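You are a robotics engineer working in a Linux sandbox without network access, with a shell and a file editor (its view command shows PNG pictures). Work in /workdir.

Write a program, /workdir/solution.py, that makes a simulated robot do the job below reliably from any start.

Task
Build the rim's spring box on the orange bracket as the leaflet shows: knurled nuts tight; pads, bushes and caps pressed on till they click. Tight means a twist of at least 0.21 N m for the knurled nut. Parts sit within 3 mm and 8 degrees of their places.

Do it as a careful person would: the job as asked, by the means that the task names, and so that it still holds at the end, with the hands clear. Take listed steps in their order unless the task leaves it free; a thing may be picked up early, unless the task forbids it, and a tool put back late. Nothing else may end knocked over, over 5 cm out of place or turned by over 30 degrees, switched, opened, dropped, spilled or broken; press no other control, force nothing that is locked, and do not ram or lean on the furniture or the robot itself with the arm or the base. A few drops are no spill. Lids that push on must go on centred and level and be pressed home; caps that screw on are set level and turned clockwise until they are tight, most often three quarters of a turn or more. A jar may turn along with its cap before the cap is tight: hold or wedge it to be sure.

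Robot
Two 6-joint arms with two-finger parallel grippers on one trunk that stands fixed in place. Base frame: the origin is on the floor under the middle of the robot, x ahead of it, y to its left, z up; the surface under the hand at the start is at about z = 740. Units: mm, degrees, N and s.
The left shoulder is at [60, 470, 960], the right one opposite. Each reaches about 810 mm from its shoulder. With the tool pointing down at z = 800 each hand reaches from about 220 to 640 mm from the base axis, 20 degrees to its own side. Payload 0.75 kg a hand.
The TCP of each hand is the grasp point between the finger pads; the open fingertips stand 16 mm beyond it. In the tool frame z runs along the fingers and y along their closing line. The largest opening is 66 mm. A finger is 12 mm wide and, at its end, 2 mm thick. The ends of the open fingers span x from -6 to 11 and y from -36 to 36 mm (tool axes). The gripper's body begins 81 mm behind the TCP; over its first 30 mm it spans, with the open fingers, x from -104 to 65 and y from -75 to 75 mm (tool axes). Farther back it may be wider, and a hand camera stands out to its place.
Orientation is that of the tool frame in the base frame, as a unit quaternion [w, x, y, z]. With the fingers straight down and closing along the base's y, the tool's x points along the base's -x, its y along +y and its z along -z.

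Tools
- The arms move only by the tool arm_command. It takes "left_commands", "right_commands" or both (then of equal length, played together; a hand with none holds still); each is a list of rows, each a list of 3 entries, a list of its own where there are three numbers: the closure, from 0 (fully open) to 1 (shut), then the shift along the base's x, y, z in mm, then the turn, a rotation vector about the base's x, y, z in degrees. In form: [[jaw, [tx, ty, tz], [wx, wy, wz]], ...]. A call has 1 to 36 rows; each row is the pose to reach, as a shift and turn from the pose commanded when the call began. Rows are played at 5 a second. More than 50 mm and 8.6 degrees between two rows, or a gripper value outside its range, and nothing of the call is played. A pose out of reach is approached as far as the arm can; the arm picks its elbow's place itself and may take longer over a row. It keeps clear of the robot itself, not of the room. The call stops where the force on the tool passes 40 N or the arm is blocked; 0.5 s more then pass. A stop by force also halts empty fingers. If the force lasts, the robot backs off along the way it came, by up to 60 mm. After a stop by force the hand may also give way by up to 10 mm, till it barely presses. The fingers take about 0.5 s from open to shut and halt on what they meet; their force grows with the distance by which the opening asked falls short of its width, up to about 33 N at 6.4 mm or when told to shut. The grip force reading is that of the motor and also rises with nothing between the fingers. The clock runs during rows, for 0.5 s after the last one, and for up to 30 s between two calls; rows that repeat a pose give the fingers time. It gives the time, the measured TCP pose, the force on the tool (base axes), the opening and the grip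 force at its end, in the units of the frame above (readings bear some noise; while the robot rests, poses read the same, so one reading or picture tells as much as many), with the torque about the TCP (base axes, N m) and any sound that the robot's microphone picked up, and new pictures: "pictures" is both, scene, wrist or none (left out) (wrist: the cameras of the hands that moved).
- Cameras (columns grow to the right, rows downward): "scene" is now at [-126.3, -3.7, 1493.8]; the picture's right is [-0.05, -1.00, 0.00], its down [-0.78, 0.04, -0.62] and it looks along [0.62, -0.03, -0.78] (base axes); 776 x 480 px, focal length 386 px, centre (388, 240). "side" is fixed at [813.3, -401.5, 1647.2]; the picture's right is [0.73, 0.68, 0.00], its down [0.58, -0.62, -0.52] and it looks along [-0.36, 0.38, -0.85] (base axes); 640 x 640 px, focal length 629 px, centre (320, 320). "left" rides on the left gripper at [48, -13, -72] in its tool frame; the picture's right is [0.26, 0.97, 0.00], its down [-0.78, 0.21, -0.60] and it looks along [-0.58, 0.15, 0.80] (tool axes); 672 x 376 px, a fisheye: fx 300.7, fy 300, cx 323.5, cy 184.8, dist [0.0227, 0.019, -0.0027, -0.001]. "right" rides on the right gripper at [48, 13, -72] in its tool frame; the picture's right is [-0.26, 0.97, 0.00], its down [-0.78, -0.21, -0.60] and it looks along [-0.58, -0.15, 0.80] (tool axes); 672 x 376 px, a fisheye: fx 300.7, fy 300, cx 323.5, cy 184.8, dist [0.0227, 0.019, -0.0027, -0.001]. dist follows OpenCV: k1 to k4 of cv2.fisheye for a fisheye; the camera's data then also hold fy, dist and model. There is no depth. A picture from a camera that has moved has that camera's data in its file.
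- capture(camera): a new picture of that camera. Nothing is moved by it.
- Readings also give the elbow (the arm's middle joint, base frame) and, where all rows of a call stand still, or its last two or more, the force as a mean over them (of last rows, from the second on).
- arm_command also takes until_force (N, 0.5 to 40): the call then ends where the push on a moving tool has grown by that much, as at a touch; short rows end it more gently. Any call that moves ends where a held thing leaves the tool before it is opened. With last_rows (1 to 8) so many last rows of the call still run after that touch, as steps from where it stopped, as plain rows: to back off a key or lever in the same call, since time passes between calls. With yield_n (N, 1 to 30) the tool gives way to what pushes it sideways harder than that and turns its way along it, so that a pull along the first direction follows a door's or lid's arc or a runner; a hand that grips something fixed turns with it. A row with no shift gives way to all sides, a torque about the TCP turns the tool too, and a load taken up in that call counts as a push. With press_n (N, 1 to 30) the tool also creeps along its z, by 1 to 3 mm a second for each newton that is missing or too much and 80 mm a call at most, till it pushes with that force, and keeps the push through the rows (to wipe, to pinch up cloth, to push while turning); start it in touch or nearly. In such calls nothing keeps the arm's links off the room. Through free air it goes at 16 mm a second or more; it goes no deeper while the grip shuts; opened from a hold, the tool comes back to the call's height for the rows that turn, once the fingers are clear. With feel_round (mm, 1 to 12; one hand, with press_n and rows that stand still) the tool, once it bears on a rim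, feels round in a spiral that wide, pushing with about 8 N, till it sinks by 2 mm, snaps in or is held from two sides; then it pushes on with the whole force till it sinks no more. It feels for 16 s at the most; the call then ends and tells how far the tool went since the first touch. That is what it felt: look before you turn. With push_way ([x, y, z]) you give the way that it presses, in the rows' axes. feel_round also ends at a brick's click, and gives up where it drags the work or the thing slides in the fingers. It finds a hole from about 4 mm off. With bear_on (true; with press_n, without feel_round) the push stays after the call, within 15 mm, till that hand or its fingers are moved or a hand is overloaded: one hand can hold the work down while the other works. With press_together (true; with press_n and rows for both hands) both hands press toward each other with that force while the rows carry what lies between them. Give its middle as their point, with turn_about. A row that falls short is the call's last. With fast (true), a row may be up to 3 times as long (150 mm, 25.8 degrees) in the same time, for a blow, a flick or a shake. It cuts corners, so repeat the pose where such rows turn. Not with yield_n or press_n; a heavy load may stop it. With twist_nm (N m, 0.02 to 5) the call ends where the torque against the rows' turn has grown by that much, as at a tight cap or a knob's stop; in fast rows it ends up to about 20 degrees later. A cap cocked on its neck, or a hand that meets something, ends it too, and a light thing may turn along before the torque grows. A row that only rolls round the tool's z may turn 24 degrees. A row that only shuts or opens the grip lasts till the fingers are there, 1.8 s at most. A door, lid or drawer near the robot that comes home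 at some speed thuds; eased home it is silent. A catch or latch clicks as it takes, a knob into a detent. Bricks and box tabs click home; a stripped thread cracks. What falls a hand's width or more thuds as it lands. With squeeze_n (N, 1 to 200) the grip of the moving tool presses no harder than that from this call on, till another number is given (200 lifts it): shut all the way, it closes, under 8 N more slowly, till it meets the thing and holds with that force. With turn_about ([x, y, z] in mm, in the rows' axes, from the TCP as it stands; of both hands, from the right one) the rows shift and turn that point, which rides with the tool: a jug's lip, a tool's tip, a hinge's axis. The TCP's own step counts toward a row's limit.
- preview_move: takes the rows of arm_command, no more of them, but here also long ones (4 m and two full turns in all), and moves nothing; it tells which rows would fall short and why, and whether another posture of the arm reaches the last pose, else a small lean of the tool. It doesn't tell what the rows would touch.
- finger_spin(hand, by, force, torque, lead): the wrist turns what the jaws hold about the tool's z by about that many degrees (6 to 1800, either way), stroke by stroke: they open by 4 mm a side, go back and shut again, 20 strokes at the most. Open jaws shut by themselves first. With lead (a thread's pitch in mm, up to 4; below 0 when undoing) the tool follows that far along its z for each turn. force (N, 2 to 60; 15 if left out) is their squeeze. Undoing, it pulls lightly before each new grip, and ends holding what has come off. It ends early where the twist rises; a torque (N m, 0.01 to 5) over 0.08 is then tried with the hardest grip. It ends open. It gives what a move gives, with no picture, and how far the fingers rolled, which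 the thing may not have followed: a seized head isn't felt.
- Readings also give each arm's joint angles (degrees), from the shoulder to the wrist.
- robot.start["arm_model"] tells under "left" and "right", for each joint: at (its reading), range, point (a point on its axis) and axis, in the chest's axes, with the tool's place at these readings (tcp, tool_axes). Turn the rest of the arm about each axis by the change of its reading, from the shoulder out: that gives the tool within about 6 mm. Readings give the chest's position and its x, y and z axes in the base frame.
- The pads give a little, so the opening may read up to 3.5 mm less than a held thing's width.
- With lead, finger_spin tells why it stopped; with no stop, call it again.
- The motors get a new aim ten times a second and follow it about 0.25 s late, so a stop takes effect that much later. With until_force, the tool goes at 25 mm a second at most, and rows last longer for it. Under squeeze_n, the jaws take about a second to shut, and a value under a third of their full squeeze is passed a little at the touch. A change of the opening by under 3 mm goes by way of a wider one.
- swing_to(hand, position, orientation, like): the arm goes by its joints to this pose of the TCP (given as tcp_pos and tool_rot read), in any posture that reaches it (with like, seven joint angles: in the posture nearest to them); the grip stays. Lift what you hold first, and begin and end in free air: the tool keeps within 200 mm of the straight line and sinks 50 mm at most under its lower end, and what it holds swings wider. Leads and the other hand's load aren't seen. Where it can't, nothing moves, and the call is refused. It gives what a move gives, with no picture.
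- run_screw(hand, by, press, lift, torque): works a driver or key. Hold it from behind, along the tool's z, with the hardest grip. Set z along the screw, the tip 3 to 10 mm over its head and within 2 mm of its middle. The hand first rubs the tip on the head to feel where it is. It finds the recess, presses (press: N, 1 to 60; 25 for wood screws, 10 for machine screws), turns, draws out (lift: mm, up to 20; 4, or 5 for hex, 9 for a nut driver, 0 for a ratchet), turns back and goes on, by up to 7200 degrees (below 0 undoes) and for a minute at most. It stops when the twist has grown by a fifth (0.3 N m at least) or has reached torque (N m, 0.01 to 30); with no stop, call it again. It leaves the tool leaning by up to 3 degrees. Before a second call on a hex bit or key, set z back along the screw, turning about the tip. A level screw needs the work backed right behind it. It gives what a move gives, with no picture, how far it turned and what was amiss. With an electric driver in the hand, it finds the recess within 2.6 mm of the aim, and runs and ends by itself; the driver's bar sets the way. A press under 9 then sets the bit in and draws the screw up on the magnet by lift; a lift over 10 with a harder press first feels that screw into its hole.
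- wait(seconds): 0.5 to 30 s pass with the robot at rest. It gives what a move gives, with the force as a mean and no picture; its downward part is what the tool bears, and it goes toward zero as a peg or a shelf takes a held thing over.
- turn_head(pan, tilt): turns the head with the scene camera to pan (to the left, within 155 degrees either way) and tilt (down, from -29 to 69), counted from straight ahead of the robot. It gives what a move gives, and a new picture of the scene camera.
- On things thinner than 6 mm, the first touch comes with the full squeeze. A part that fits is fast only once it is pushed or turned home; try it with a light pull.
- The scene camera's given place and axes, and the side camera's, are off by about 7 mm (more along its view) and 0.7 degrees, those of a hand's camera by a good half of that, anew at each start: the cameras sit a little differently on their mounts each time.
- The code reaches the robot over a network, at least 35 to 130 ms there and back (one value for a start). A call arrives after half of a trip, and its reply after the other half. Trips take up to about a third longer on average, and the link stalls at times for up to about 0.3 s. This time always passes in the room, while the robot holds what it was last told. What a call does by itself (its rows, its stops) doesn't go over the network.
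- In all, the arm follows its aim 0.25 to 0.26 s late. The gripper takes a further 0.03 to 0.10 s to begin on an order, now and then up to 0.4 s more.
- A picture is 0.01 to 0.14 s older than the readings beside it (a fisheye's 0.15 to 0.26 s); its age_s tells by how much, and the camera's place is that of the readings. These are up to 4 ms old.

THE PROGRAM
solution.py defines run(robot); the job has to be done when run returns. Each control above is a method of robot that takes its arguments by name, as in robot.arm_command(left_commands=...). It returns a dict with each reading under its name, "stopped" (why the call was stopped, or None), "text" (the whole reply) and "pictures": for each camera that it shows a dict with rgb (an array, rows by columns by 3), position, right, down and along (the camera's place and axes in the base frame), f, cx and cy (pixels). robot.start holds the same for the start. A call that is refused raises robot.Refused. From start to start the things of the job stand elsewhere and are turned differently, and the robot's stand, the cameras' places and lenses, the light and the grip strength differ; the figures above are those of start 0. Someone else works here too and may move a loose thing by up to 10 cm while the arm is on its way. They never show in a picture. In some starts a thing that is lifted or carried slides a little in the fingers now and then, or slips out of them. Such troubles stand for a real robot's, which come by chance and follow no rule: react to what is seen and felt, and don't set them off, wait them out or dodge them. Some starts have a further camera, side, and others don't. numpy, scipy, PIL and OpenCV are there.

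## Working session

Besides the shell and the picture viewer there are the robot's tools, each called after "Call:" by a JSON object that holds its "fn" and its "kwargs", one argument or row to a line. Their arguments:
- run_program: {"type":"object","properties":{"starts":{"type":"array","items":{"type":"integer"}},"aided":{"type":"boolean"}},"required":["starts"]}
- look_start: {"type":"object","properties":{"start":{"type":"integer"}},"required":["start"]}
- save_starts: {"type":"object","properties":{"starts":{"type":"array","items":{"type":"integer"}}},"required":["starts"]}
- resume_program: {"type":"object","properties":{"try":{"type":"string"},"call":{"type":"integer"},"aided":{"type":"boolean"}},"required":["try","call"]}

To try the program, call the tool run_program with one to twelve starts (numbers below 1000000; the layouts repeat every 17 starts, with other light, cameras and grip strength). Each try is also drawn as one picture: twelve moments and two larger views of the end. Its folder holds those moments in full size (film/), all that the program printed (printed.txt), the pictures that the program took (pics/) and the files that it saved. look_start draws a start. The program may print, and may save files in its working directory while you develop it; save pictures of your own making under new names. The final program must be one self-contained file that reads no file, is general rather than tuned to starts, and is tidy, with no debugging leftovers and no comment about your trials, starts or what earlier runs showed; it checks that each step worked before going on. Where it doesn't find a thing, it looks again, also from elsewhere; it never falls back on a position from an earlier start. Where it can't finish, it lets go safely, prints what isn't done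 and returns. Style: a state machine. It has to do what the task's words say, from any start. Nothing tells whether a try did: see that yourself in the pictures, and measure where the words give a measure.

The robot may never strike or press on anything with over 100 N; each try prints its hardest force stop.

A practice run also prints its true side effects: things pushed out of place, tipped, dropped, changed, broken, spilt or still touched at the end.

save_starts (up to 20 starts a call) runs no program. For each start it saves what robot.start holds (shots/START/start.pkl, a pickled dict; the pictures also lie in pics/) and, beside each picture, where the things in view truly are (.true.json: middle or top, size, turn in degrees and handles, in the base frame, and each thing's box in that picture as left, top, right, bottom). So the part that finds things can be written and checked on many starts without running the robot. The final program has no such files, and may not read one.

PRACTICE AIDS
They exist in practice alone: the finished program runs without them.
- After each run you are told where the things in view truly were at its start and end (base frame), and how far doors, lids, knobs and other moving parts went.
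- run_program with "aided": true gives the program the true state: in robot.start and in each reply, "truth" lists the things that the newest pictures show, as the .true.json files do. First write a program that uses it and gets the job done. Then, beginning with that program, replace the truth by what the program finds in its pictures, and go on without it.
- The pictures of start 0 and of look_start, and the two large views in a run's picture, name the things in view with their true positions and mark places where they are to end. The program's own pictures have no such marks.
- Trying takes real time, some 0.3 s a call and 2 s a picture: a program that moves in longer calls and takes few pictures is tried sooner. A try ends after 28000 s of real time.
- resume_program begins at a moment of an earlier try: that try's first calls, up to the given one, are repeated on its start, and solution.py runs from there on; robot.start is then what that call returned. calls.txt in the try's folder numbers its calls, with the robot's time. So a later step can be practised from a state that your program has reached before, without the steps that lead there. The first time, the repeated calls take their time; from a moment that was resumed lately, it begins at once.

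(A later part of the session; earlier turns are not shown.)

```bash
cd /workdir; cat src/a_geometry.py src/b_vision.py
```

```text
import re

import cv2
import numpy as np
from scipy.linalg import block_diag
from scipy.spatial import ConvexHull
from scipy.spatial.transform import Rotation
import sys; sys.path.insert(0, '/workdir/dev')  #dev
from hooks import log, keep, LINK, ckpt, restore, said  #dev

# ----------------------------------------------------------------------------
# Frames (4 x 4 matrices, mm and degrees)
# ----------------------------------------------------------------------------

UP = np.array([0.0, 0.0, 1.0])


def rot(x=0.0, y=0.0, z=0.0):
    """Rotation matrix of a rotation vector."""
    return Rotation.from_rotvec([x, y, z], degrees=True).as_matrix()


def rotvec(R):
    return Rotation.from_matrix(R).as_rotvec(degrees=True)


def frame(p=(0, 0, 0), R=None):
    T = np.eye(4)
    T[:3, 3] = p
    if R is not None:
        T[:3, :3] = R
    return T


def inv(T):
    return frame(-T[:3, :3].T @ T[:3, 3], T[:3, :3].T)


def carry(T, points):
    """Points given in frame T, expressed in its parent."""
    return np.asarray(points, float) @ T[:3, :3].T + T[:3, 3]


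def shifted(T, d):
    """T moved along its parent's axes."""
    return frame(T[:3, 3] + d, T[:3, :3])


def twist(v):
    """Frame of a shift v[:3] and a turn v[3:]."""
    return frame(v[:3], rot(*v[3:]))


def untwist(T):
    return np.r_[T[:3, 3], rotvec(T[:3, :3])]


def offset_of(goal, T):
    """The shift and turn, in the parent's axes, that take T to goal."""
    return np.r_[goal[:3, 3] - T[:3, 3], rotvec(goal[:3, :3] @ T[:3, :3].T)]


def between(a, b, share):
    step = offset_of(b, a) * share
    return frame(a[:3, 3] + step[:3], rot(*step[3:]) @ a[:3, :3])


def heading(T):
    return np.degrees(np.arctan2(T[1, 0], T[0, 0]))


def wrap(angle):
    return (angle + 180.0) % 360.0 - 180.0


def unit(v):
    v = np.asarray(v, float)
    return v / np.maximum(np.linalg.norm(v, axis=-1, keepdims=True), 1e-9)


def length(v):
    return float(np.linalg.norm(v))


# ----------------------------------------------------------------------------
# Solids. outline() gives rows of: point, tangent, outward direction, is-silhouette
# ----------------------------------------------------------------------------

def outline_rows(points, tangent, outward, silhouette):
    n = len(points)
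    return np.c_[points, np.broadcast_to(tangent, (n, 3)), np.broadcast_to(outward, (n, 3)),
                 np.broadcast_to(silhouette, n)]


def spaced(size, step):
    """Fractions that divide a length evenly, its ends left out."""
    n = max(1, int(size / step))
    return (np.arange(n) + 0.5) / n


class Hull:
    """Convex solid round some points."""

    def __init__(self, paint, points):
        self.paint = paint
        self.pose = np.eye(4)
        points = np.asarray(points, float)
        hull = ConvexHull(points)
        self.planes = np.unique(hull.equations.round(6), axis=0)
        self.edges = []
        for i, others in enumerate(hull.neighbors):
            for j in others[others > i]:
                n1, n2 = hull.equations[i, :3], hull.equations[j, :3]
                if n1 @ n2 < 0.999:
                    a, b = points[np.intersect1d(hull.simplices[i], hull.simplices[j])]
                    self.edges.append((a, b, n1, n2))

    def entry(self, eye, rays):
        slope = rays @ self.planes[:, :3].T
        slope[np.abs(slope) < 1e-9] = 1e-9
        t = -(self.planes[:, :3] @ eye + self.planes[:, 3]) / slope
        near = np.where(slope < 0, t, -np.inf).max(1)
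        far = np.where(slope > 0, t, np.inf).min(1)
        return np.where((near < far) & (near > 0), near, np.inf)

    def distance(self, points):
        return (points @ self.planes[:, :3].T + self.planes[:, 3]).max(-1)

    def outline(self, eye, step):
        rows = [np.zeros((0, 10))]
        for a, b, n1, n2 in self.edges:
            front1, front2 = n1 @ (eye - a) > 0, n2 @ (eye - a) > 0
            if front1 or front2:
                points = a + np.outer(spaced(length(b - a), step), b - a)
                rows.append(outline_rows(points, unit(b - a), unit(n1 + n2), front1 != front2))
        return np.vstack(rows)


class Round:
    """Cylinder along the z of its pose, from z0 to z1; one can look into its top within mouth."""

    def __init__(self, paint, radius, z0, z1, pose=None, mouth=0.0, bevel=0.0):
        self.paint, self.radius, self.z0, self.z1 = paint, radius, z0, z1
        self.mouth, self.bevel = mouth, bevel
        self.pose = np.eye(4) if pose is None else pose

    def entry(self, eye, rays):
        a = np.maximum((rays[:, :2] ** 2).sum(1), 1e-12)
        b = rays[:, :2] @ eye[:2]
        square = b * b - a * (eye[:2] @ eye[:2] - self.radius ** 2)
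        root = np.sqrt(np.maximum(square, 0))
        slope = np.where(np.abs(rays[:, 2]) < 1e-9, 1e-9, rays[:, 2])
        t0, t1 = (self.z0 - eye[2]) / slope, (self.z1 - eye[2]) / slope
        near = np.maximum((-b - root) / a, np.minimum(t0, t1))
        far = np.minimum((-b + root) / a, np.maximum(t0, t1))
        beside_mouth = np.linalg.norm(eye[:2] + near[:, None] * rays[:, :2], axis=1) >= self.mouth
        return np.where((square > 0) & (near < far) & (near > 0) & beside_mouth, near, np.inf)

    def distance(self, points):
        return np.maximum(np.linalg.norm(points[..., :2], axis=-1) - self.radius,
                          np.maximum(self.z0 - points[..., 2], points[..., 2] - self.z1))

    def rim(self, step):
        angle = 2 * np.pi * spaced(max(2 * np.pi * self.radius, 16 * step), step)
        return np.c_[np.cos(angle), np.sin(angle), 0 * angle]

    def outline(self, eye, step):
        radial = self.rim(step)
        side_seen = radial @ eye > self.radius
        rows = []
        for z, way in ((self.z0, -1), (self.z1, 1)):
            face_seen = way * (eye[2] - z) > 0
            corner = unit(radial + way * UP)
            grazing = unit(abs(eye[2] - z) * radial + np.outer(np.abs(radial @ eye - self.radius), way * UP))
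            normal = np.where((side_seen != face_seen)[:, None], grazing, corner)
            points = radial * self.radius + z * UP + self.bevel * (normal - np.sqrt(2) * corner)
            ring = outline_rows(points, np.cross(UP, radial), corner, side_seen != face_seen)
            rows.append(ring[side_seen | face_seen])
        distance = length(eye[:2])
        if distance > self.radius:
            heights = self.z0 + (self.z1 - self.z0) * spaced(self.z1 - self.z0, step)
            for way in (-1, 1):
                angle = np.arctan2(eye[1], eye[0]) + way * np.arccos(self.radius / distance)
                out = np.array([np.cos(angle), np.sin(angle), 0])
                rows.append(outline_rows(out * self.radius + np.outer(heights, UP), UP, out, True))
        return np.vstack(rows)


class Hole(Round):
    """Mouth of a hole in a face that looks along the z of its pose."""

    def __init__(self, paint, radius, z, pose=None):
        super().__init__(paint, radius, z, z, pose)

    def entry(self, eye, rays):
        return np.full(len(rays), np.inf)

    def distance(self, points):
        return np.full(points.shape[:-1], np.inf)

    def outline(self, eye, step):
        radial = self.rim(step)
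        rows = outline_rows(radial * self.radius + self.z0 * UP, np.cross(UP, radial), -radial,
                            radial @ eye > self.radius)
        return rows if eye[2] > self.z0 else rows[:0]


def box(paint, xs, ys, zs):
    return Hull(paint, [(x, y, z) for x in xs for y in ys for z in zs])


def placed(solids, T):
    """Copies of solids, moved by T."""
    copies = []
    for solid in solids:
        twin = object.__new__(type(solid))
        twin.__dict__.update(solid.__dict__, pose=T @ solid.pose)
        copies.append(twin)
    return copies


def first_hit(solids, eye, rays):
    """Distance to the first solid along each ray, and that solid's index."""
    depth = []
    for solid in solids:
        back = inv(solid.pose)
        depth.append(solid.entry(carry(back, eye), rays @ back[:3, :3].T))
    return np.min(depth, 0), np.argmin(depth, 0)


def clearance(solids, points):
    """Least distance from the solids to each set of points (the last but one axis)."""
    return np.min([s.distance(carry(inv(s.pose), points)).min(-1) for s in solids], 0)
from a_geometry import *  #dev

# ----------------------------------------------------------------------------
# Pictures
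# ----------------------------------------------------------------------------

def ramp(value, low, high):
    return np.clip((value - low) / (high - low), 0, 1)


def grey_gains(rgb):
    """Channel gains that make the picture's prevailing grey neutral."""
    pixels = rgb[::3, ::3].reshape(-1, 3).astype(float)
    pixels = pixels[(pixels.mean(1) > 70) & (pixels.max(1) < 245)]
    tint = pixels / pixels.mean(1, keepdims=True)
    middle = np.median(tint, 0)
    for width in (0.15, 0.08):
        middle = np.median(tint[np.abs(tint - middle).max(1) < width], 0)
    return 1 / middle


class Picture:
    """A picture with its lens and the camera's pose as the robot tells it."""

    def __init__(self, data, gains):
        self.data = data
        self.gains = gains  #dev
        self.rgb = cv2.GaussianBlur(data['rgb'].astype(np.float32), (0, 0), 0.7) * np.float32(gains)
        self.rgb *= np.clip(120 / max(np.percentile(self.rgb[::4, ::4].mean(2), 75), 1), 0.65, 1.4)
        self.height, self.width = self.rgb.shape[:2]
        axes = Rotation.from_matrix(np.c_[data['right'], data['down'], data['along']])
        self.told = frame(data['position'], axes.as_matrix())
        self.fisheye = data.get('model') == 'fisheye'
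        self.focal = np.array([data['f'], data.get('fy', data['f'])])
        self.centre = np.array([data['cx'], data['cy']]) - 0.5
        self.maps = {}

    def project(self, points):
        """Pixels of points in the camera's frame."""
        points = np.asarray(points, float)
        if not self.fisheye:
            return points[..., :2] / np.maximum(points[..., 2:], 1e-3) * self.focal + self.centre
        aside = np.maximum(np.linalg.norm(points[..., :2], axis=-1, keepdims=True), 1e-9)
        angle = np.minimum(np.arctan2(aside, points[..., 2:]), 1.5)
        bent = angle * np.polyval(np.r_[self.data['dist'][::-1], 1], angle ** 2)
        return points[..., :2] * (bent / aside) * self.focal + self.centre

    def shows(self, pixels, margin=3):
        inside = ((pixels > margin) & (pixels < np.array([self.width, self.height]) - 1 - margin)).all(-1)
        if self.fisheye:
            inside &= np.linalg.norm(pixels - self.centre, axis=-1) < 1.08 * self.focal[0]
        return inside

    def likeness(self, paint):
        """How much each pixel looks like a paint, from 0 to 1."""
        if paint not in self.maps:
            r, g, b = np.moveaxis(self.rgb, -1, 0)
            total = r + g + b + 20
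            self.maps[paint] = np.float32(PAINTS[paint]((r - g) / total, (g - b) / total, total / 3))
        return self.maps[paint]


# Each paint as a function of warmth (red over green), yellowness (green over blue) and brightness.
PAINTS = {
    'orange': lambda w, y, v: ramp(w, 0.13, 0.25) * ramp(y, 0.0, 0.05),
    'red': lambda w, y, v: ramp(w, 0.18, 0.32) * ramp(y, 0.09, 0.04),
    'blue': lambda w, y, v: ramp(y, -0.05, -0.13),
    'wood': lambda w, y, v: ramp(y, 0.04, 0.10) * ramp(w, 0.22, 0.16) * ramp(w, 0.0, 0.04),
    'brass': lambda w, y, v: ramp(y - w, 0.07, 0.14),
    'steel': lambda w, y, v: ramp(w + y, 0.14, 0.03) * ramp(v, 40, 70) * ramp(y, -0.14, -0.07),
    'white': lambda w, y, v: ramp(np.abs(w) + np.abs(y), 0.14, 0.05) * (0.7 * ramp(v, 35, 65) + 0.3 * ramp(v, 90, 170)),
    'black': lambda w, y, v: ramp(v, 90, 60) * ramp(np.abs(w) + np.abs(y), 0.22, 0.12),
    'finger': lambda w, y, v: ramp(v, 100, 55),
}
# These take on the colours round them, so their edges count whatever the colour.
SHINY = ('steel', 'brass', 'white')


def sample(image, pixels):
    pixels = np.float32(pixels)
    return cv2.remap(image, pixels[..., 0], pixels[..., 1], cv2.INTER_LINEAR,
                     borderMode=cv2.BORDER_REPLICATE)


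# ----------------------------------------------------------------------------
# Fitting a model's edges to a picture
# ----------------------------------------------------------------------------

class Edges:
    """The edge points of a model that a camera should see, with what hides them taken out."""

    def __init__(self, picture, solids, pose, hiders=(), step=2.0):
        eye = inv(pose)[:3, 3]
        rows, paints = [], []
        for solid in solids:
            part = solid.outline(carry(inv(solid.pose), eye), step)
            R = solid.pose[:3, :3]
            rows.append(np.c_[carry(solid.pose, part[:, :3]), part[:, 3:6] @ R.T, part[:, 6:9] @ R.T, part[:, 9]])
            paints += [solid.paint] * len(part)
        rows, paints = np.vstack(rows), np.array(paints)
        everything = list(solids) + placed(hiders, inv(pose))
        sight = rows[:, :3] - eye
        distance = np.linalg.norm(sight, axis=1)
        across = unit(np.cross(rows[:, 3:6], sight))
        across *= np.sign((across * rows[:, 6:9]).sum(1) + 1e-9)[:, None]
        shown = first_hit(everything, eye, unit(sight))[0] > distance - 1.4
        shown &= picture.shows(picture.project(carry(pose, rows[:, :3])))
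        depth, index = first_hit(everything, eye, unit(unit(sight) + 0.008 * across))
        behind = np.where(np.isfinite(depth), np.array([s.paint for s in everything])[index], '')
        shown &= (behind != 'finger') | ~np.isin(paints, ('black', 'finger'))
        self.points, self.tangents, self.across = rows[shown, :3], rows[shown, 3:6], across[shown]
        self.paints = paints[shown]
        self.bold = (behind != paints)[shown] & (rows[shown, 9] > 0)

    def in_picture(self, picture, pose):
        """Pixel of each point, and the outward normal there."""
        pixels = picture.project(carry(pose, self.points))
        along = unit(picture.project(carry(pose, self.points + 0.1 * self.tangents)) - pixels)
        normals = np.c_[-along[:, 1], along[:, 0]]
        outward = picture.project(carry(pose, self.points + 0.1 * self.across)) - pixels
        return pixels, normals * np.sign((normals * outward).sum(1) + 1e-12)[:, None]

    def paint_along(self, picture, pixels):
        values = np.zeros(pixels.shape[:-1], np.float32)
        for paint in set(self.paints):
            mine = self.paints == paint
            values[mine] = sample(picture.likeness(paint), pixels[mine])
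        return values

    def match(self, picture, pose, reach):
        """Look across each point for the picture's edge: its pixel, the normal and a weight."""
        pixels, normals = self.in_picture(picture, pose)
        offsets = np.arange(-reach - 2, reach + 3)
        line = pixels[:, None] + offsets[:, None] * normals[:, None]
        aside = np.c_[normals[:, 1], -normals[:, 0]][:, None]
        colour = sum(sample(picture.rgb, line + k * aside) for k in (-1, 0, 1)) / 3
        paint = self.paint_along(picture, line)
        slope = np.linalg.norm(colour[:, 2:] - colour[:, :-2], axis=2)
        before, here, after = slope[:, :-2], slope[:, 1:-1], slope[:, 2:]
        inner, outer = paint[:, :-4], paint[:, 4:]
        vague = np.isin(self.paints, SHINY)[:, None] * (0.15 if reach <= 6 else 0.05)
        fitting = np.where(self.bold[:, None], np.maximum(inner - outer, 0) + 0.12 * inner + vague,
                           (0.4 * np.minimum(inner, outer) + vague) * (reach <= 4))
        score = fitting * here / (here + 25) * ((here >= before) & (here > after) & (here > 5))
        score *= picture.shows(line[:, 2:-2], 1)
        best = np.argmax(score * np.exp(-0.5 * (offsets[2:-2] / reach) ** 2), 1)
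        pick = np.arange(len(best)), best
        bend = np.minimum(before[pick] - 2 * here[pick] + after[pick], -1e-3)
        found = offsets[2:-2][best] + np.clip(0.5 * (before[pick] - after[pick]) / bend, -0.5, 0.5)
        return pixels + found[:, None] * normals, normals, score[pick]


class Fit:
    """Pose of a model in the camera's frame, refined from a guess on the picture's edges.

    slack is the guess's uncertainty along and about the model's own axes. share tells how
    much of the outline was found again, and spread how uncertain the result still is.
    """

    def __init__(self, picture, solids, guess, slack, hiders=(), reaches=(12, 7, 4, 3), step=2.0, start=None):
        self.pose, self.share, self.count = guess if start is None else start, 0.0, 0
        slack = np.maximum(np.asarray(slack, float), 1e-3)
        self.spread = slack
        state = untwist(inv(guess) @ self.pose)
        for reach in reaches:
            edges = Edges(picture, solids, self.pose, hiders, step)
            if edges.bold.sum() < 8:
                self.share = 0.0
                return
            targets, normals, weights = edges.match(picture, self.pose, reach)

            def misses(v):
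                return ((picture.project(carry(guess @ twist(v), edges.points)) - targets) * normals).sum(1)

            for width in (reach, reach / 2, reach / 3, reach / 4):
                miss = misses(state)
                slopes = np.transpose([(misses(state + 0.01 * e) - miss) / 0.01 for e in np.eye(6)])
                trust = 0.5 * weights / (1 + (miss / max(width, 0.7)) ** 2) ** 2
                normal = slopes.T @ (trust[:, None] * slopes) + np.diag(slack ** -2)
                state -= np.linalg.solve(normal, slopes.T @ (trust * miss) + state / slack ** 2)
            self.pose = guess @ twist(state)
        agreed = (np.abs(misses(state)) < 1.5) & (weights > 0.04)
        self.count = int((agreed & edges.bold).sum())
        self.share = self.count / edges.bold.sum()
        self.spread = np.sqrt(np.diag(np.linalg.inv(normal)))


def best_guess(picture, solids, guess, moves, hiders=(), step=4.0, gap=3.0):
    """Of some moves of a model (in its own frame), the one whose outline best parts paint from ground."""
    edges = Edges(picture, solids, guess, hiders, step)
    if edges.bold.sum() < 8:
        return guess, 0.0
    _, normals = edges.in_picture(picture, guess)
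    poses = guess @ np.asarray(moves)
    points = np.einsum('mij,nj->nmi', poses[:, :3, :3], edges.points) + poses[:, :3, 3]
    pixels = picture.project(points)
    contrast = sum(edges.paint_along(picture, pixels - k * gap * normals[:, None])
                   - edges.paint_along(picture, pixels + k * gap * normals[:, None]) for k in (1, 2)) / 2
    step = np.linalg.norm(sample(picture.rgb, pixels - gap * normals[:, None])
                          - sample(picture.rgb, pixels + gap * normals[:, None]), axis=-1)
    contrast += 0.6 * np.isin(edges.paints, SHINY)[:, None] * step / (step + 25)
    scores = (contrast * picture.shows(pixels))[edges.bold].mean(0)
    return poses[np.argmax(scores)], float(scores.max())
```

```bash
cd /workdir; cat src/c_kit.py
```

```text
from b_vision import *  #dev

# ----------------------------------------------------------------------------
# The robot's shape
# ----------------------------------------------------------------------------

TABLE_Z = 740.0
SHOULDERS = {'left': np.array([60.0, 470.0, 960.0]), 'right': np.array([60.0, -470.0, 960.0])}
HAND_LENGTH = 199.7
FULL_OPENING = 66.0
TIP = np.array([4.3, 0.0, 16.0])
TIP_ON_AXIS = np.array([0.0, 0.0, 16.0])
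ROOM = [box('table', (170, 1200), (-900, 900), (TABLE_Z - 50, TABLE_Z)),
        box('table', (-200, 192), (-700, 700), (TABLE_Z, TABLE_Z + 84))]


def finger_corners(gap):
    """Corners of each finger's wedge and of its root, in the tool's frame."""
    wedge = ([(x, out, 16) for x in (-0.7, 9.3) for out in (0, 1.7)]
             + [(x, out, -32) for x in (-18, 18.8) for out in (0, 18)])
    root = [(x, out, z) for x in (-20, 20) for out, z in ((0, -32), (26, -32), (38, -44), (38, -70), (0, -70))]
    return [np.array([(x, side * (gap / 2 + 0.1 + 0.1 * (16 - z) + out), z) for x, out, z in piece])
            for piece in (wedge, root) for side in (1, -1)]


def fingers(gap):
    """The two wedges, then the two roots."""
    return [Hull('finger', corners) for corners in finger_corners(gap)]


def gripper_points(side, gap):
    """Points all over the gripper, to check what it would touch."""
    def lattice(*spans):
        axes = [np.linspace(a, b, 2 + int((b - a) / 9)) for a, b in spans]
        return np.stack(np.meshgrid(*axes), -1).reshape(-1, 3)

    lens = -14 if side == 'left' else 14
    points = [lattice((-30, 30), (-75, 75), (-81, -81)), lattice((-104, -30), (-23, 23), (-81, -81)),
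              lattice((38, 66), (lens - 13, lens + 13), (-80, -67))]
    for corners in finger_corners(gap):
        first, second = np.triu_indices(len(corners), 1)
        points += [corners] + [corners[first] * t + corners[second] * (1 - t) for t in (0.25, 0.5, 0.75)]
    return np.vstack(points)


def pointing(roll, lean=0.0):
    """Tool axes: fingers down, leaning the way that the camera looks, then turned about the vertical."""
    return rot(z=roll) @ rot(y=180 - lean)


def tool_at(place, R, point=TIP):
    """The tool's pose that has one of its points, by default the middle of the fingertips, at a place."""
    return frame(np.asarray(place, float) - R @ point, R)


def stretch(side, T):
    """Distance from the shoulder to the wrist."""
    return length(T[:3, 3] - HAND_LENGTH * T[:3, 2] - SHOULDERS[side])


def outward(side, point):
    """Heading from the shoulder to a point."""
    away = np.asarray(point)[:2] - SHOULDERS[side][:2]
    return np.degrees(np.arctan2(away[1], away[0]))


# ----------------------------------------------------------------------------
# The kit's shapes. Each thing's frame has x away from the robot, y to the left and z up,
# with its origin under its middle; the rocker shares the bracket's x and y.
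# ----------------------------------------------------------------------------

STUD_TOP = 108.0
STUDS = [(22.0, 28.0), (22.0, -28.0)]
PEGS = [(58.0, 30.0), (58.0, -30.0)]
CORNER_HOLES = [(45.0, 74.0), (45.0, -74.0)]
HINGE = np.array([-50.0, 0.0, 31.6])
ROCKER_SEAT = 20.0
FIN = np.array([-14.7, 0.0, 12.0])
TO_LEFT, TO_RIGHT = rot(x=-90), rot(x=90)


def bracket_solids():
    solids = [box('orange', (-78, 78), (-92, 92), (0, 4)), box('orange', (-53.2, -47.2), (-50, 50), (4, 20))]
    for side, way in ((1, TO_LEFT), (-1, TO_RIGHT)):
        solids += [box('orange', (-70, -30.2), (50 * side, 54 * side), (4, 47.2)),
                   Hole('orange', 5.7, 54, frame(HINGE, way)), Hole('orange', 5.7, -50, frame(HINGE, way))]
    solids += [Hole('orange', 7.1, 4, frame((x, y, 0))) for x, y in CORNER_HOLES]
    solids += [Round('steel', 4.8, 6, STUD_TOP - 0.8, frame((x, y, 0))) for x, y in STUDS]
    return solids + [Round('steel', 3.4, 4, 11.6, frame((x, y, 0))) for x, y in PEGS]


def rocker_solids():
    axis = HINGE - ROCKER_SEAT * UP
    return ([box('orange', (-59.5, 70), (-48, 48), (0, 4)), box('orange', (-16.7, -12.7), (-30, 30), (4, 28)),
             Round('orange', 9, -48, 48, frame(axis, TO_LEFT))]
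            + [Hole('orange', 6, 48, frame(axis, way)) for way in (TO_LEFT, TO_RIGHT)]
            + [Hole('orange', 5.8, 4, frame((x, y, 0))) for x, y in STUDS])


SITE_SHAPES = {
    'bracket': bracket_solids(),
    'rocker': [],
    'table': [],
    'right tray': [box('wood', (-76.7, 76.7), (-104, 104), (0, 12)), box('wood', (-5, 4), (2, 99), (12, 20))],
    'left tray': [box('wood', (-51.7, 51.7), (-104, 104), (0, 12))],
    'rack': [box('wood', (-20, 20), (-86, 146), (0, 12)), box('wood', (-12, 12), (113, 127), (12, 24.5))]
            + [box('wood', (-13, 13), (y - 4, y + 4), (12, 27)) for y in (-29.5, 40.3)],
}


class Kind:
    """A sort of part: its shape, its places on a tray, and the ways to hold it.

    Round parts lie along their own z. A hold is the tool's pose in the part's frame, and comes
    with a cost; width is what the fingers close on.
    """

    def __init__(self, solids, width, holds, tray, slots, is_round=True):
        self.solids, self.width, self.holds = solids, width, holds
        self.tray, self.slots = tray, slots
        self.turns = range(-180, 180, 6) if is_round else (0,)


def from_above(height, point=TIP):
    """Holds of a standing part, with the fingertips so high over its lower end."""
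    return [(tool_at((0, 0, height), pointing(0, lean), point), 0.1 * lean) for lean in range(0, 41, 5)]


def upright(x, ys, z=12.0):
    return [frame((x, y, z)) for y in ys]


FIN_HOLDS = [(tool_at(FIN, rot(y=-cant) @ pointing(-90), TIP_ON_AXIS), 1.8 * cant)
             for cant in range(0, 31, 2)]
PIN_SHANK_HOLDS = [(tool_at((6, 0, 60), rot(y=90 - lean)), 0.1 * lean) for lean in (0, 10, 20)]
PIN_HEAD_HOLDS = [(tool_at((5, 0, 3.5), rot(y=90 - 32)), 0)]
CAP_END_HOLDS = [(tool_at((0, -1, 8.5), rot(x=90 + askew)), 0.6 * abs(askew)) for askew in (0, 6, -6, 12, -12, 18, -18, 24, -24)]
CAP_SIDE_HOLDS = [(tool_at((-4, 0, 11), rot(y=-90 - 28)), 0)]

KINDS = {
    'bush': Kind([Round('white', 6.8, 0, 4), Round('white', 12, 4, 14, bevel=1.0), Hole('white', 4.8, 14)],
                 24, from_above(8), 'left tray', upright(-26, (-75, -25))),
    'pad': Kind([Round('black', 11, 0, 16, bevel=2.5)],
                22, from_above(8), 'left tray', upright(-26, (25, 75))),
    'rocker': Kind(rocker_solids(), 4, FIN_HOLDS, 'rocker', [frame()], is_round=False),
    'pin': Kind([Round('steel', 9, 0, 10.5, bevel=0.8), Round('steel', 5, 10.5, 135.5, bevel=1.2)],
                10, PIN_SHANK_HOLDS, 'rack', [frame((0, -68, 30), TO_LEFT)]),
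    'pin cap': Kind([Round('blue', 9, 0, 17, bevel=1.0), Hole('blue', 5.4, 0, frame(R=rot(x=180)))],
                    17.5, CAP_END_HOLDS, 'rack', [frame((0, 111.5, 30), TO_LEFT)]),
    'cup': Kind([Round('black', 16, 0, 9.7, mouth=14), Hole('black', 14.2, 9.7), Hole('black', 6, 2.5)],
                32, from_above(3), 'left tray', upright(26, (-25, 25))),
    'spring': Kind([Round('black', 12.4, 0, 41.5)],
                   25, from_above(20), 'right tray', upright(53.3, (75, 25))),
    'keeper': Kind([Round('brass', 8, 0, 6), Round('brass', 14, 6, 13, bevel=0.8), Hole('brass', 5.3, 13)],
                   28, from_above(6), 'right tray', upright(53.3, (-25, -75))),
    'washer': Kind([Round('steel', 11.8, 0, 2), Hole('steel', 5.3, 2)],
                   24, from_above(-2), 'right tray', upright(-0.5, (75, 25), 20.0)),
    'nut': Kind([Round('steel', 14, 0, 12, bevel=0.8), Hole('steel', 5.2, 12)],
                28, from_above(2.5, TIP_ON_AXIS)[:1], 'right tray', upright(-0.5, (-25, -75))),
    'thread cap': Kind([Round('red', 8, 0, 15, bevel=2.0)],
                       16, from_above(5), 'right tray', upright(-52.3, (25, -25))),
}
```

```bash
cd /workdir; cat src/d_arm.py
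```

```text
from c_kit import *  #dev

# ----------------------------------------------------------------------------
# Arms
# ----------------------------------------------------------------------------

FULL_STRETCH = 596.0
CARRY_Z = 925.0
PARKING = {'left': (350.0, 350.0, 1000.0), 'right': (400.0, -350.0, 1000.0)}
# For each joint: by how many degrees its command must lead before it moves, by how many it
# may go in a row, and how soft it is beside the others.
DEAD_BAND = np.array([0.08, 0.95, 0.5, 0.2, 0.25, 0.1])
STRIDE = np.array([5.0, 5.0, 7.0, 9.0, 9.0, 9.0])
SOFTNESS = np.array([1.0, 1.0, 1.0, 3.0, 3.0, 3.0])
SHOULDER = np.array([0.0, 1.0, 0.0, 0.0, 0.0, 0.0])
WRIST = np.array([0.0, 0.0, 0.0, 1.0, 1.0, 1.0])


class Trouble(Exception):
    """A step did not work out."""


class Link:
    """The robot, its latest readings and the number of clicks that it has heard."""

    def __init__(self, robot):
        self.robot = robot
        self.latest = robot.start
        self.clicks = 0
        LINK[0] = self; self.calls = 0  #dev

    def call(self, control, **arguments):
        self.calls += 1  #dev
        try:
            reply = getattr(self.robot, control)(**arguments)
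        except self.robot.Refused as refusal:
            raise Trouble(f'{control} was refused: {refusal}') from None
        if 'time' in reply:
            self.latest = reply
        if said(reply).strip() and control != 'capture': log('SAID', said(reply))  #dev
        self.clicks += bool(re.search('snap|click', str(reply.get('heard'))))
        return reply


class Chain:
    """An arm's six joints, from the model that the robot gives."""

    def __init__(self, model, chest):
        self.used = np.linalg.norm(model['axis'], axis=1) > 0.5
        self.zero = np.array(model['at'])[self.used]
        self.points = np.array(model['point'])[self.used] + chest
        self.axes = unit(model['axis'])[self.used]
        axes = Rotation.from_matrix(np.transpose(model['tool_axes']))
        self.tool = frame(np.add(model['tcp'], chest), axes.as_matrix())

    def forward(self, angles, point=(0, 0, 0)):
        """The tool's pose, and how one of its points shifts and turns for a degree of each joint."""
        turns = Rotation.from_rotvec(self.axes * (angles - self.zero)[:, None], degrees=True).as_matrix()
        T, pivots, axes = np.eye(4), [], []
        for pivot, axis, R in zip(self.points, self.axes, turns):
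            pivots.append(carry(T, pivot))
            axes.append(T[:3, :3] @ axis)
            T = T @ frame(pivot - R @ pivot, R)
        T = T @ self.tool
        return T, np.c_[np.radians(np.cross(axes, carry(T, point) - pivots)), axes].T

    def pose(self, angles):
        return self.forward(angles)[0]

    def solve(self, goal, angles):
        """Joint angles, near those given, that put the tool at goal."""
        for _ in range(30):
            T, slopes = self.forward(angles)
            step = np.linalg.solve(slopes.T @ slopes + 0.01 * np.eye(6), slopes.T @ offset_of(goal, T))
            angles = angles + step * min(1, 15 / max(np.abs(step).max(), 1e-9))
            if np.abs(step).max() < 0.003:
                break
        return np.r_[angles[:5], wrap(angles[5])]


def raised(T, height=CARRY_Z):
    return shifted(T, max(height - T[2, 3], 0) * UP)


class Arm:
    """One arm, steered joint by joint in the frame of its own readings.

    Each joint's command leads its goal by the joint's dead band, in the way that it is to go,
    and by its sag, which is learnt from the moves through free air.
    """

    def __init__(self, link, side):
        self.link, self.side = link, side
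        self.chain = Chain(link.latest['arm_model'][side], link.latest['chest position'])
        self.command = self.angles
        self.sag = np.zeros(6)
        self.opening = FULL_OPENING

    def reading(self, name):
        return self.link.latest[f'{self.side}_{name}']

    @property
    def pose(self):
        w, x, y, z = self.reading('tool_rot')
        return frame(self.reading('tcp_pos'), Rotation.from_quat([x, y, z, w]).as_matrix())

    @property
    def angles(self):
        return self.chain.solve(self.pose, np.array(self.reading('joint angles'))[self.chain.used])

    @property
    def gap(self):
        return self.reading('finger_gap')

    def within_reach(self, T):
        """T, drawn in toward the shoulder if the arm is too short for it."""
        wrist = T[:3, 3] - HAND_LENGTH * T[:3, 2] - SHOULDERS[self.side]
        excess = length(wrist[:2]) - np.sqrt(max(FULL_STRETCH ** 2 - wrist[2] ** 2, 0))
        return shifted(T, -max(excess, 0) * unit(wrist * [1, 1, 0]))

    def play(self, commands, **options):
        """Send a row for each set of joint commands, and more where they lie far apart."""
        jaw = float(np.clip(1 - self.opening / FULL_OPENING, 0, 1))
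        rows, last = [], self.command
        for command in commands:
            step = offset_of(self.chain.pose(command), self.chain.pose(last))
            count = int(max(length(step[:3]) / 46, length(step[3:]) / 8.2, *np.abs(command - last) / STRIDE)) + 1
            rows += list(np.linspace(last, command, count + 1)[1:])
            last = command
        while rows:
            count = 36 if np.ptp([row[5] for row in rows]) < 120 else 20
            batch, rows, start = rows[:count], rows[count:], self.chain.pose(self.command)
            steps = [offset_of(self.chain.pose(row), start).tolist() for row in batch]
            sent = {f'{self.side}_commands': [[jaw, step[:3], step[3:]] for step in steps]}
            stopped = self.link.call('arm_command', **sent, **options)['stopped']
            log('      play', len(batch), 'cmd', batch[-1], 'q', self.angles, 'sag', self.sag, round(stretch(self.side, self.pose)), self.reading('force'))  #dev
            self.command = self.angles if stopped else batch[-1]
            if stopped:
                raise Trouble(f'the {self.side} arm was stopped: {stopped}')

    def drive(self, path, learn):
        """Lead the joints through a list of angles; learn is the share of the miss put down to sag."""
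        start = last = self.angles
        lead, commands, moved = self.command - start, [], np.zeros(6, bool)
        for angles in path:
            moving = np.abs(angles - last) > 0.004
            lead = np.where(moving, self.sag + DEAD_BAND * np.sign(angles - last), lead)
            commands.append(angles + lead)
            last, moved = angles, moved | moving
        taken_up = self.command + 0.85 * (commands[0] - path[0] + start - self.command)
        self.play([taken_up, taken_up + 0.3 * (commands[0] - taken_up), *commands, commands[-1]])
        self.sag = self.sag + learn * moved * (last - self.angles)

    def move(self, *stops, pace=36.0, learn=1.0):
        """Go along straight lines through some poses, by at most pace mm a row."""
        last, path = self.pose, [self.angles]
        for stop in stops:
            step = offset_of(stop, last)
            count = int(max(length(step[:3]) / pace, length(step[3:]) / 7)) + 1
            for k in range(count):
                path.append(self.chain.solve(self.within_reach(between(last, stop, (k + 1) / count)), path[-1]))
            last = stop
        self.drive(path[1:], learn)

    def travel(self, goal):
        """Go up, over everything on the table, and come down on a pose."""
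        first, last = self.within_reach(raised(self.pose)), self.within_reach(raised(goal))
        halfway = self.chain.pose((self.angles + self.chain.solve(last, self.angles)) / 2)
        self.move(first, frame((first[:3, 3] + last[:3, 3]) / 2, halfway[:3, :3]), last, goal)

    def park(self):
        spot = frame(PARKING[self.side], pointing(0))
        if length(self.pose[:3, 3] - spot[:3, 3]) > 25:
            self.travel(spot)

    def trim(self, goal, point, way):
        """Correct the miss of a point of the tool across a way, with the wrist alone.

        The wrist swings back and comes again, since a small step would not break it loose.
        """
        angles = self.angles
        miss = np.r_[carry(goal, point) - carry(self.pose, point), offset_of(goal, self.pose)[3:]]
        weights = block_diag(np.eye(3) - np.outer(way, way), 0.4 * np.eye(3))
        slopes = self.chain.forward(angles, point)[1] * WRIST
        target = angles + np.linalg.lstsq(weights @ slopes, weights @ miss, rcond=None)[0]
        command = target + self.sag + DEAD_BAND * WRIST
        self.play([command - 1.2 * WRIST, command, command])
        self.sag = self.sag + 0.5 * WRIST * (target - self.angles)

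    def settle(self, goal, within, short, point=TIP, way=UP):
        """Bring a point of the tool to its goal, within so many mm across a way and short along it."""
        for attempt in range(9):
            miss = carry(self.pose, point) - carry(goal, point)
            across, along = length(np.cross(miss, way)), abs(miss @ way)
            tilt = length(offset_of(goal, self.pose)[3:])
            log('    settle', miss, round(across, 1), round(miss @ way, 1), 'tilt', round(tilt, 1))  #dev
            ease = 1 + 0.07 * attempt
            if across > 6 or along > short * ease or tilt > 2.2 * ease:
                self.move(*[shifted(goal, 12 * way)] * bool(miss @ way < 10), goal, pace=5, learn=0.7)
            elif across > within * ease:
                self.trim(goal, point, way)
            else:
                return

    def arc(self, point):
        """The way that a point of the tool rises when the shoulder alone moves."""
        slope = self.chain.forward(self.angles, point)[1][:3] @ SHOULDER
        return unit(slope) * np.sign(slope[2])

    def dip(self, depth, point):
        """Lower a point of the tool by the shoulder alone, the surest way to go a few mm."""
        angles = self.angles
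        change = -depth * SHOULDER / (self.chain.forward(angles, point)[1][2] @ SHOULDER)
        rest = angles + self.sag + DEAD_BAND * np.sign(change)
        self.play([rest + change * share for share in (-0.2, 0.33, 0.67, 1, 1)])

    def push(self, way, amount, point=TIP):
        """Push harder along a way, by so many mm of the arm's give; gives the force that way."""
        slopes = way @ self.chain.forward(self.angles, point)[1][:3]
        change = amount * SOFTNESS * slopes / (SOFTNESS * slopes @ slopes)
        self.play([self.command + change * share for share in (0.33, 0.67, 1, 1)])
        return -way @ self.reading('force')

    def feel_round(self, way, force):
        """Push along a way and feel round in a spiral till the load sinks into its seat."""
        rows = {f'{self.side}_commands': [[1.0, [0, 0, 0], [0, 0, 0]]] * 3}
        self.link.call('arm_command', **rows, press_n=force, feel_round=4.5, push_way=way.tolist())
        self.command = self.angles

    def relax(self):
        """Stay where the arm is, without pushing on anything."""
        self.play(list(np.linspace(self.command, self.angles + self.sag, 4)[1:]))

    def jaws(self, opening, rows=3, **options):
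        self.opening = opening
        self.play([self.command] * rows, **options)


class Hand(Arm):
    """An arm with its camera, what it holds, and what it knows of where things are."""

    def __init__(self, link, side):
        super().__init__(link, side)
        data = link.latest['pictures'][side]
        self.gains = grey_gains(data['rgb'])
        self.told_mount = inv(Picture(data, self.gains).told) @ self.pose
        self.mount = self.told_mount
        self.skew = np.eye(3)
        self.offset = np.zeros(3)
        self.bearings = {}
        self.load = None

    def photograph(self):
        return Picture(self.link.call('capture', camera=self.side)['pictures'][self.side], self.gains)

    def fingers_in_view(self):
        return placed(fingers(self.gap), self.mount)

    def in_view(self):
        """The fingers and what they hold, in the camera's frame."""
        held = placed(self.load.kind.solids, self.mount @ self.load.pose) if self.load else []
        return self.fingers_in_view() + held

    def calibrate(self):
        """Find how the camera really sits, from the outline of the open fingers."""
        picture = self.photograph()
        shape = fingers(FULL_OPENING)
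        moves = [frame((x, y, z)) for x in range(-12, 13, 2) for y in range(-10, 11, 2) for z in range(-14, 15, 2)]
        guess, _ = best_guess(picture, shape[:2], self.told_mount, moves, placed(shape[2:], self.told_mount))
        fit = Fit(picture, shape[:2], guess, (5, 5, 5, 0.35, 0.35, 0.35), placed(shape[2:], guess),
                  reaches=(8, 6, 4, 3), step=1.0)
        self.mount = fit.pose
        log(self.side, 'mount', untwist(inv(self.told_mount) @ fit.pose), round(fit.share, 2), keep('cal', picture, [(shape, fit.pose)]))  #dev
        return fit.share > 0.75


class Bearing:
    """How one hand's readings relate to a site: where it stands, and how the tool is skewed there."""

    def __init__(self, place, skew):
        self.place, self.skew, self.known = place, skew, False

    def local(self, read):
        return inv(self.place) @ frame(read[:3, 3], self.skew @ read[:3, :3])

    def read(self, local):
        T = self.place @ local
        return frame(T[:3, 3], self.skew.T @ T[:3, :3])

    def learn(self, read, local):
        """Take in that the tool is at local while it reads as read."""
        whole = local[:3, :3] @ read[:3, :3].T
        turn = heading(self.skew) - heading(whole)
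        trusted = not self.known and abs(wrap(turn - heading(self.place))) < 6
        level = rot(z=heading(self.place) if trusted else turn)
        self.known = True
        self.skew = level @ whole
        self.place = frame(read[:3, 3] - level @ local[:3, 3], level)
```

```bash
cd /workdir; cat src/e_world.py src/f_plans.py
```

```text
from d_arm import *  #dev

# ----------------------------------------------------------------------------
# Where things are
# ----------------------------------------------------------------------------

class Part:
    """A small part: the site that it lies on or is fitted to, and its pose there."""

    def __init__(self, name, site, pose):
        self.name, self.kind, self.site, self.pose = name, KINDS[name], site, pose


def top_view(picture, paint, height, cell):
    """Likeness to a paint on a level grid over the table, and the grid's x and y."""
    xs, ys = np.arange(190, 860, cell), np.arange(-540, 541, cell)
    grid = np.stack(np.meshgrid(xs, ys, [TABLE_Z + height], indexing='ij'), -1)[:, :, 0]
    pixels = picture.project(carry(inv(picture.told), grid))
    return sample(picture.likeness(paint), pixels) * np.float32(picture.shows(pixels)), grid


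def find_slab(picture, slab, taken):
    """Best place for a site's base plate in the head's picture, away from the plates already taken."""
    cell, border = 4, 14
    corners = np.array([end for edge in slab.edges for end in edge[:2]])
    low, high = corners.min(0), corners.max(0)
    view, grid = top_view(picture, slab.paint, high[2], cell)
    for other in taken:
        flat = carry(inv(other.pose), grid) * [1, 1, 0] + UP
        view[other.distance(flat) < 8] = 0
    span = np.arange(-42, 43) * cell
    patch = np.stack(np.meshgrid(span, span, [1.0], indexing='ij'), -1)[:, :, 0]
    best = (-np.inf, None)
    for angle in range(-60, 61, 3):
        local = patch @ rot(z=angle)
        outside = np.maximum(low - local, local - high)[..., :2].max(-1)
        inner, ring = outside < 0, (outside > 2) & (outside < border)
        score = cv2.filter2D(view, -1, np.float32(inner / inner.sum() - ring / ring.sum()),
                             borderType=cv2.BORDER_CONSTANT)
        peak = np.unravel_index(np.argmax(score), score.shape)
        if score[peak] > best[0]:
            best = (score[peak], frame((*grid[peak][:2], TABLE_Z), rot(z=angle)))
    return best


class World:
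    """The sites (bracket, rocker, trays, rack) as the head sees them, and the parts on them."""

    def __init__(self, link):
        self.link = link
        self.gains = grey_gains(link.latest['pictures']['scene']['rgb'])
        self.places = {'table': frame(TABLE_Z * UP)}
        self.parts = [Part(name, kind.tray, slot) for name, kind in KINDS.items() for slot in kind.slots]

    def solids(self, site, without=None):
        solids = list(SITE_SHAPES[site])
        for part in self.parts:
            if part.site == site and part is not without:
                solids += placed(part.kind.solids, part.pose)
        return solids

    def around(self, site, without=None):
        """Everything that stands on the table, in one site's frame."""
        back = inv(self.places[site])
        return [solid for name, place in self.places.items()
                for solid in placed(self.solids(name, without), back @ place)] + placed(ROOM, back)

    def head_picture(self, pan=0.0, tilt=48.0):
        self.link.call('turn_head', pan=pan, tilt=tilt)
        return Picture(self.link.call('capture', camera='scene')['pictures']['scene'], self.gains)

    def survey(self, picture):
        """Find the sites in a picture of the head's; gives those that are missing."""
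        taken, missing = [], []
        for site in SITE_SHAPES:
            shape = self.solids(site)
            if not shape or site == 'table':
                continue
            score, place = find_slab(picture, shape[0], taken)
            if score < 0.3:
                missing.append(site)
                continue
            fit = Fit(picture, shape, inv(picture.told) @ place, (6, 6, 0, 0, 0, 4),
                      reaches=(4, 3, 2), step=4.0)
            self.places[site] = picture.told @ fit.pose
            taken += placed(shape[:1], self.places[site])
            log('survey', site, self.places[site][:2, 3], round(heading(self.places[site]), 1), round(score, 2), round(fit.share, 2))  #dev
        keep('survey', picture, [(self.solids(s), inv(picture.told) @ p) for s, p in self.places.items() if self.solids(s)])  #dev
        return missing

    def bearing(self, hand, site):
        if site not in hand.bearings:
            hand.bearings[site] = Bearing(shifted(self.places[site], hand.offset), hand.skew)
        return hand.bearings[site]

    def sight(self, hand, site, picture, doubt=3.0):
        """Fit a site to a hand's picture and learn from it; gives the site's pose in the camera's frame.

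        doubt is how far (mm) the site may be from where the hand expects it.
        """
        bearing, read = self.bearing(hand, site), hand.pose
        solids = self.solids(site)
        hiders = hand.in_view()
        expected = hand.mount @ inv(bearing.local(read))
        if site == 'table':
            return expected
        for doubt in sorted({doubt, max(doubt, 8.0), max(doubt, 30.0)}):
            steps = np.linspace(-doubt, doubt, 2 * int(np.ceil(doubt / 2.5)) + 1)
            turns = (0,) if doubt < 10 else (-9, -6, -3, 0, 3, 6, 9)
            moves = [frame((x, y, 0), rot(z=a)) for a in turns for x in steps for y in steps]
            start = expected if doubt < 5 else best_guess(picture, solids, expected, moves, hiders, step=6.0)[0]
            fit = Fit(picture, solids, expected, doubt * np.array([0.5, 0.5, 0.3, 0.1, 0.1, 0.2]), hiders,
                      reaches=(8, 5, 3, 3) if doubt < 10 else (16, 12, 8, 5, 3, 3), start=start)
            if fit.share > (0.65 if doubt < 5 else 0.5) and fit.count > min(5 * doubt, 50):
                break
        else:
            log('sight failed', site, fit.share, fit.count, keep('lost ' + site, picture, [(solids, fit.pose, hiders)], expected=expected))  #dev
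            return None
        log('  sight', site, untwist(inv(expected) @ fit.pose), 'share', round(fit.share, 2), fit.count, 'spread', fit.spread.round(2).tolist(), keep(site, picture, [(solids, fit.pose, hiders)], read=read, mount=hand.mount, gap=hand.gap))  #dev
        fresh = not bearing.known
        bearing.learn(read, inv(fit.pose) @ hand.mount)
        hand.skew = bearing.skew
        hand.offset = np.where([fresh, fresh, True], (bearing.place - self.places[site])[:3, 3], hand.offset)
        hand.bearings.pop('table', None)
        return fit.pose


def grid(*halves, steps=(1.5, 1.5, 1.5, 3.0, 3.0, 3.0)):
    """Moves that cover so much to each side along and about x, y and z."""
    spans = [np.linspace(-half, half, 2 * int(np.ceil(half / step)) + 1) for half, step in zip(halves, steps)]
    return [twist(v) for v in np.stack(np.meshgrid(*spans), -1).reshape(-1, 6)]


def find_part(picture, part, pivot, guess, hiders, doubt, slack):
    """Fit a part to a picture; gives its pose in the camera's frame, and the fit.

    pivot is a frame on the part; doubt (how far to search) and slack go by its axes.
    """
    solids = placed(part.kind.solids, inv(pivot))
    step = 1.0 if len(solids) < 5 else 2.0
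    start, _ = best_guess(picture, solids, guess @ pivot, grid(*doubt), hiders, step=1.5 * step, gap=2.5)
    fit = Fit(picture, solids, guess @ pivot, slack, hiders, reaches=(6, 4, 3, 3), step=step, start=start)
    log('  part', part.name, untwist(inv(guess @ pivot) @ fit.pose), 'share', round(fit.share, 2), fit.count, keep(part.name, picture, [(solids, fit.pose, hiders)], guess=guess, pivot=pivot))  #dev
    return fit.pose @ inv(pivot), fit
from e_world import *  #dev

# ----------------------------------------------------------------------------
# Planning
# ----------------------------------------------------------------------------

EASY_STRETCH = 585.0
LIFTING_RADIUS = 520.0


def footprint(slab, step=12.0):
    """Points round the edge of a base plate."""
    return np.vstack([a + np.outer(np.linspace(0, 1, 2 + int(length(b - a) / step)), b - a)
                      for a, b, _, _ in slab.edges if a[2] == b[2] > 0])


def plates(world, but):
    """The base plates of all sites but one."""
    return [solid for site, place in world.places.items() if site not in (but, 'table')
            for solid in placed(world.solids(site)[:1], place)]


def slide_path(world, goal):
    """Places of the bracket from where it stands to goal (x, y, heading), keeping off the trays."""
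    start = world.places['bracket']
    first = np.array([start[0, 3], start[1, 3], heading(start)])
    others = plates(world, 'bracket')
    edge = footprint(SITE_SHAPES['bracket'][0]) * [1, 1, 0.5]
    changes = np.array([(0, y, a) for y in range(-39, 40, 3) for a in range(-21, 22, 3)], float)
    effort = ((changes[:, None] - changes) ** 2).sum(2) * 0.05
    count = max(2, int(abs(goal[0] - first[0]) / 15))
    straight = [first + (np.asarray(goal) - first) * (k + 1) / count for k in range(count)]
    middle = len(changes) // 2
    cost, choices = np.where(np.arange(len(changes)) == middle, 0, np.inf), []
    for spot in straight:
        points = np.array([carry(standing(*(spot + change)), edge) for change in changes])
        total = cost + effort
        choices.append(total.argmin(1))
        cost = total.min(1) + np.maximum(25 - clearance(others, points), 0) ** 2 * 0.1
    index, path = middle, []
    for spot, choice in zip(straight[::-1], choices[::-1]):
        path.insert(0, standing(*(spot + changes[index])))
        index = choice[index]
    return path


def tow_path(world):
    """Places of the rocker on its way round the trays to where the left arm can lift it."""
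    start = world.places['rocker']
    others = plates(world, 'rocker')
    edge = footprint(KINDS['rocker'].solids[0]) * [1, 1, 0.5]
    options = []
    for angle in range(80, 181, 10):
        for count in range(12):
            path = [shifted(start, rot(z=angle)[:, 0] * 30 * k) for k in range(count + 1)]
            inward = (SHOULDERS['left'] - carry(path[-1], FIN)) * [1, 1, 0]
            rest = max(length(inward) - LIFTING_RADIUS, 0)
            path += [shifted(path[-1], unit(inward) * d) for d in np.linspace(0, rest, int(rest / 30) + 2)[1:]]
            room = clearance(others, np.array([carry(place, edge) for place in path[1:]])).min()
            options.append((30 * count + rest + 40 * max(18 - room, 0), path[1:]))
    return min(options, key=lambda option: option[0])[1]


def standing(x, y, turn):
    return frame((x, y, TABLE_Z), rot(z=turn))


def strain(hand, read):
    """Cost of a pose for the arm: infinite out of reach, least upright and in the middle of its range."""
    reach = stretch(hand.side, read)
    tilt = np.degrees(np.arccos(np.clip(-read[2, 2], -1, 1)))
    level = rot(*(unit(np.cross(read[:3, 2], -UP)) * tilt)) @ read[:3, :3]
    roll = abs(wrap(heading(level) + 180 - outward(hand.side, read[:3, 3])))
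    if reach > FULL_STRETCH - 3 or roll > 140 or tilt > 62:
        return np.inf
    return (max(reach - 560, 0) / 10) ** 2 + roll * 0.03 + tilt * 0.25


def crowding(world, site, part, hand, tools):
    """Cost of each of some tool poses for how near the gripper comes to other things."""
    body = gripper_points(hand.side, part.kind.width + 10)
    at_tips = body[:, 2] > TIP[2] - 8
    near = [solid for solid in world.around(site, part) if clearance([solid], tools[0][None, :3, 3]) < 170]
    points = np.array([carry(tool, body) for tool in tools])
    room = np.minimum(clearance(near, points[:, ~at_tips]), clearance(near, points[:, at_tips]) + 6)
    return np.maximum(9 - room, 0) * 3 + np.maximum(2 - room, 0) * 30


def best_approach(world, hand, site, part, seat, hold, rise=0.0):
    """The best turn about its own axis for a part that is to be at seat in some hold; and its cost."""
    bearing = world.bearing(hand, site)
    seats = [seat @ frame(R=rot(z=turn)) for turn in part.kind.turns]
    costs = np.array([max(strain(hand, bearing.read(s @ hold)),
                          strain(hand, bearing.read(shifted(s @ frame(rise * UP) @ hold, 10 * UP)))) for s in seats])
    reached = np.flatnonzero(np.isfinite(costs))
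    if len(reached):
        costs[reached] += crowding(world, site, part, hand, [seats[k] @ hold for k in reached])
    return seats[np.argmin(costs)], costs.min()


def choose_hold(world, hand, part, holds, seat=None, rise=0.0):
    """The hold that suits both where a part lies and its seat, and the part's pose turned to suit that."""
    options = []
    for hold, penalty in holds:
        turned, cost = best_approach(world, hand, part.site, part, part.pose, hold)
        cost += penalty
        if seat is not None and part.kind.turns[0]:
            cost += best_approach(world, hand, 'bracket', part, seat, hold, rise)[1]
        options.append((cost, hold, turned))
        if len(options) > 2 and options[-3][0] < min(options[-2][0], cost, 15):
            break
    cost, hold, turned = min(options, key=lambda option: option[0])
    log('hold', part.name, 'tool', rotvec((turned @ hold)[:3, :3] @ pointing(0).T), [round(o[0]) if o[0] < 1e4 else None for o in options])  #dev
    if cost > 200:
        raise Trouble(f'the {hand.side} hand cannot get at the {part.name}')
    return hold, turned
```

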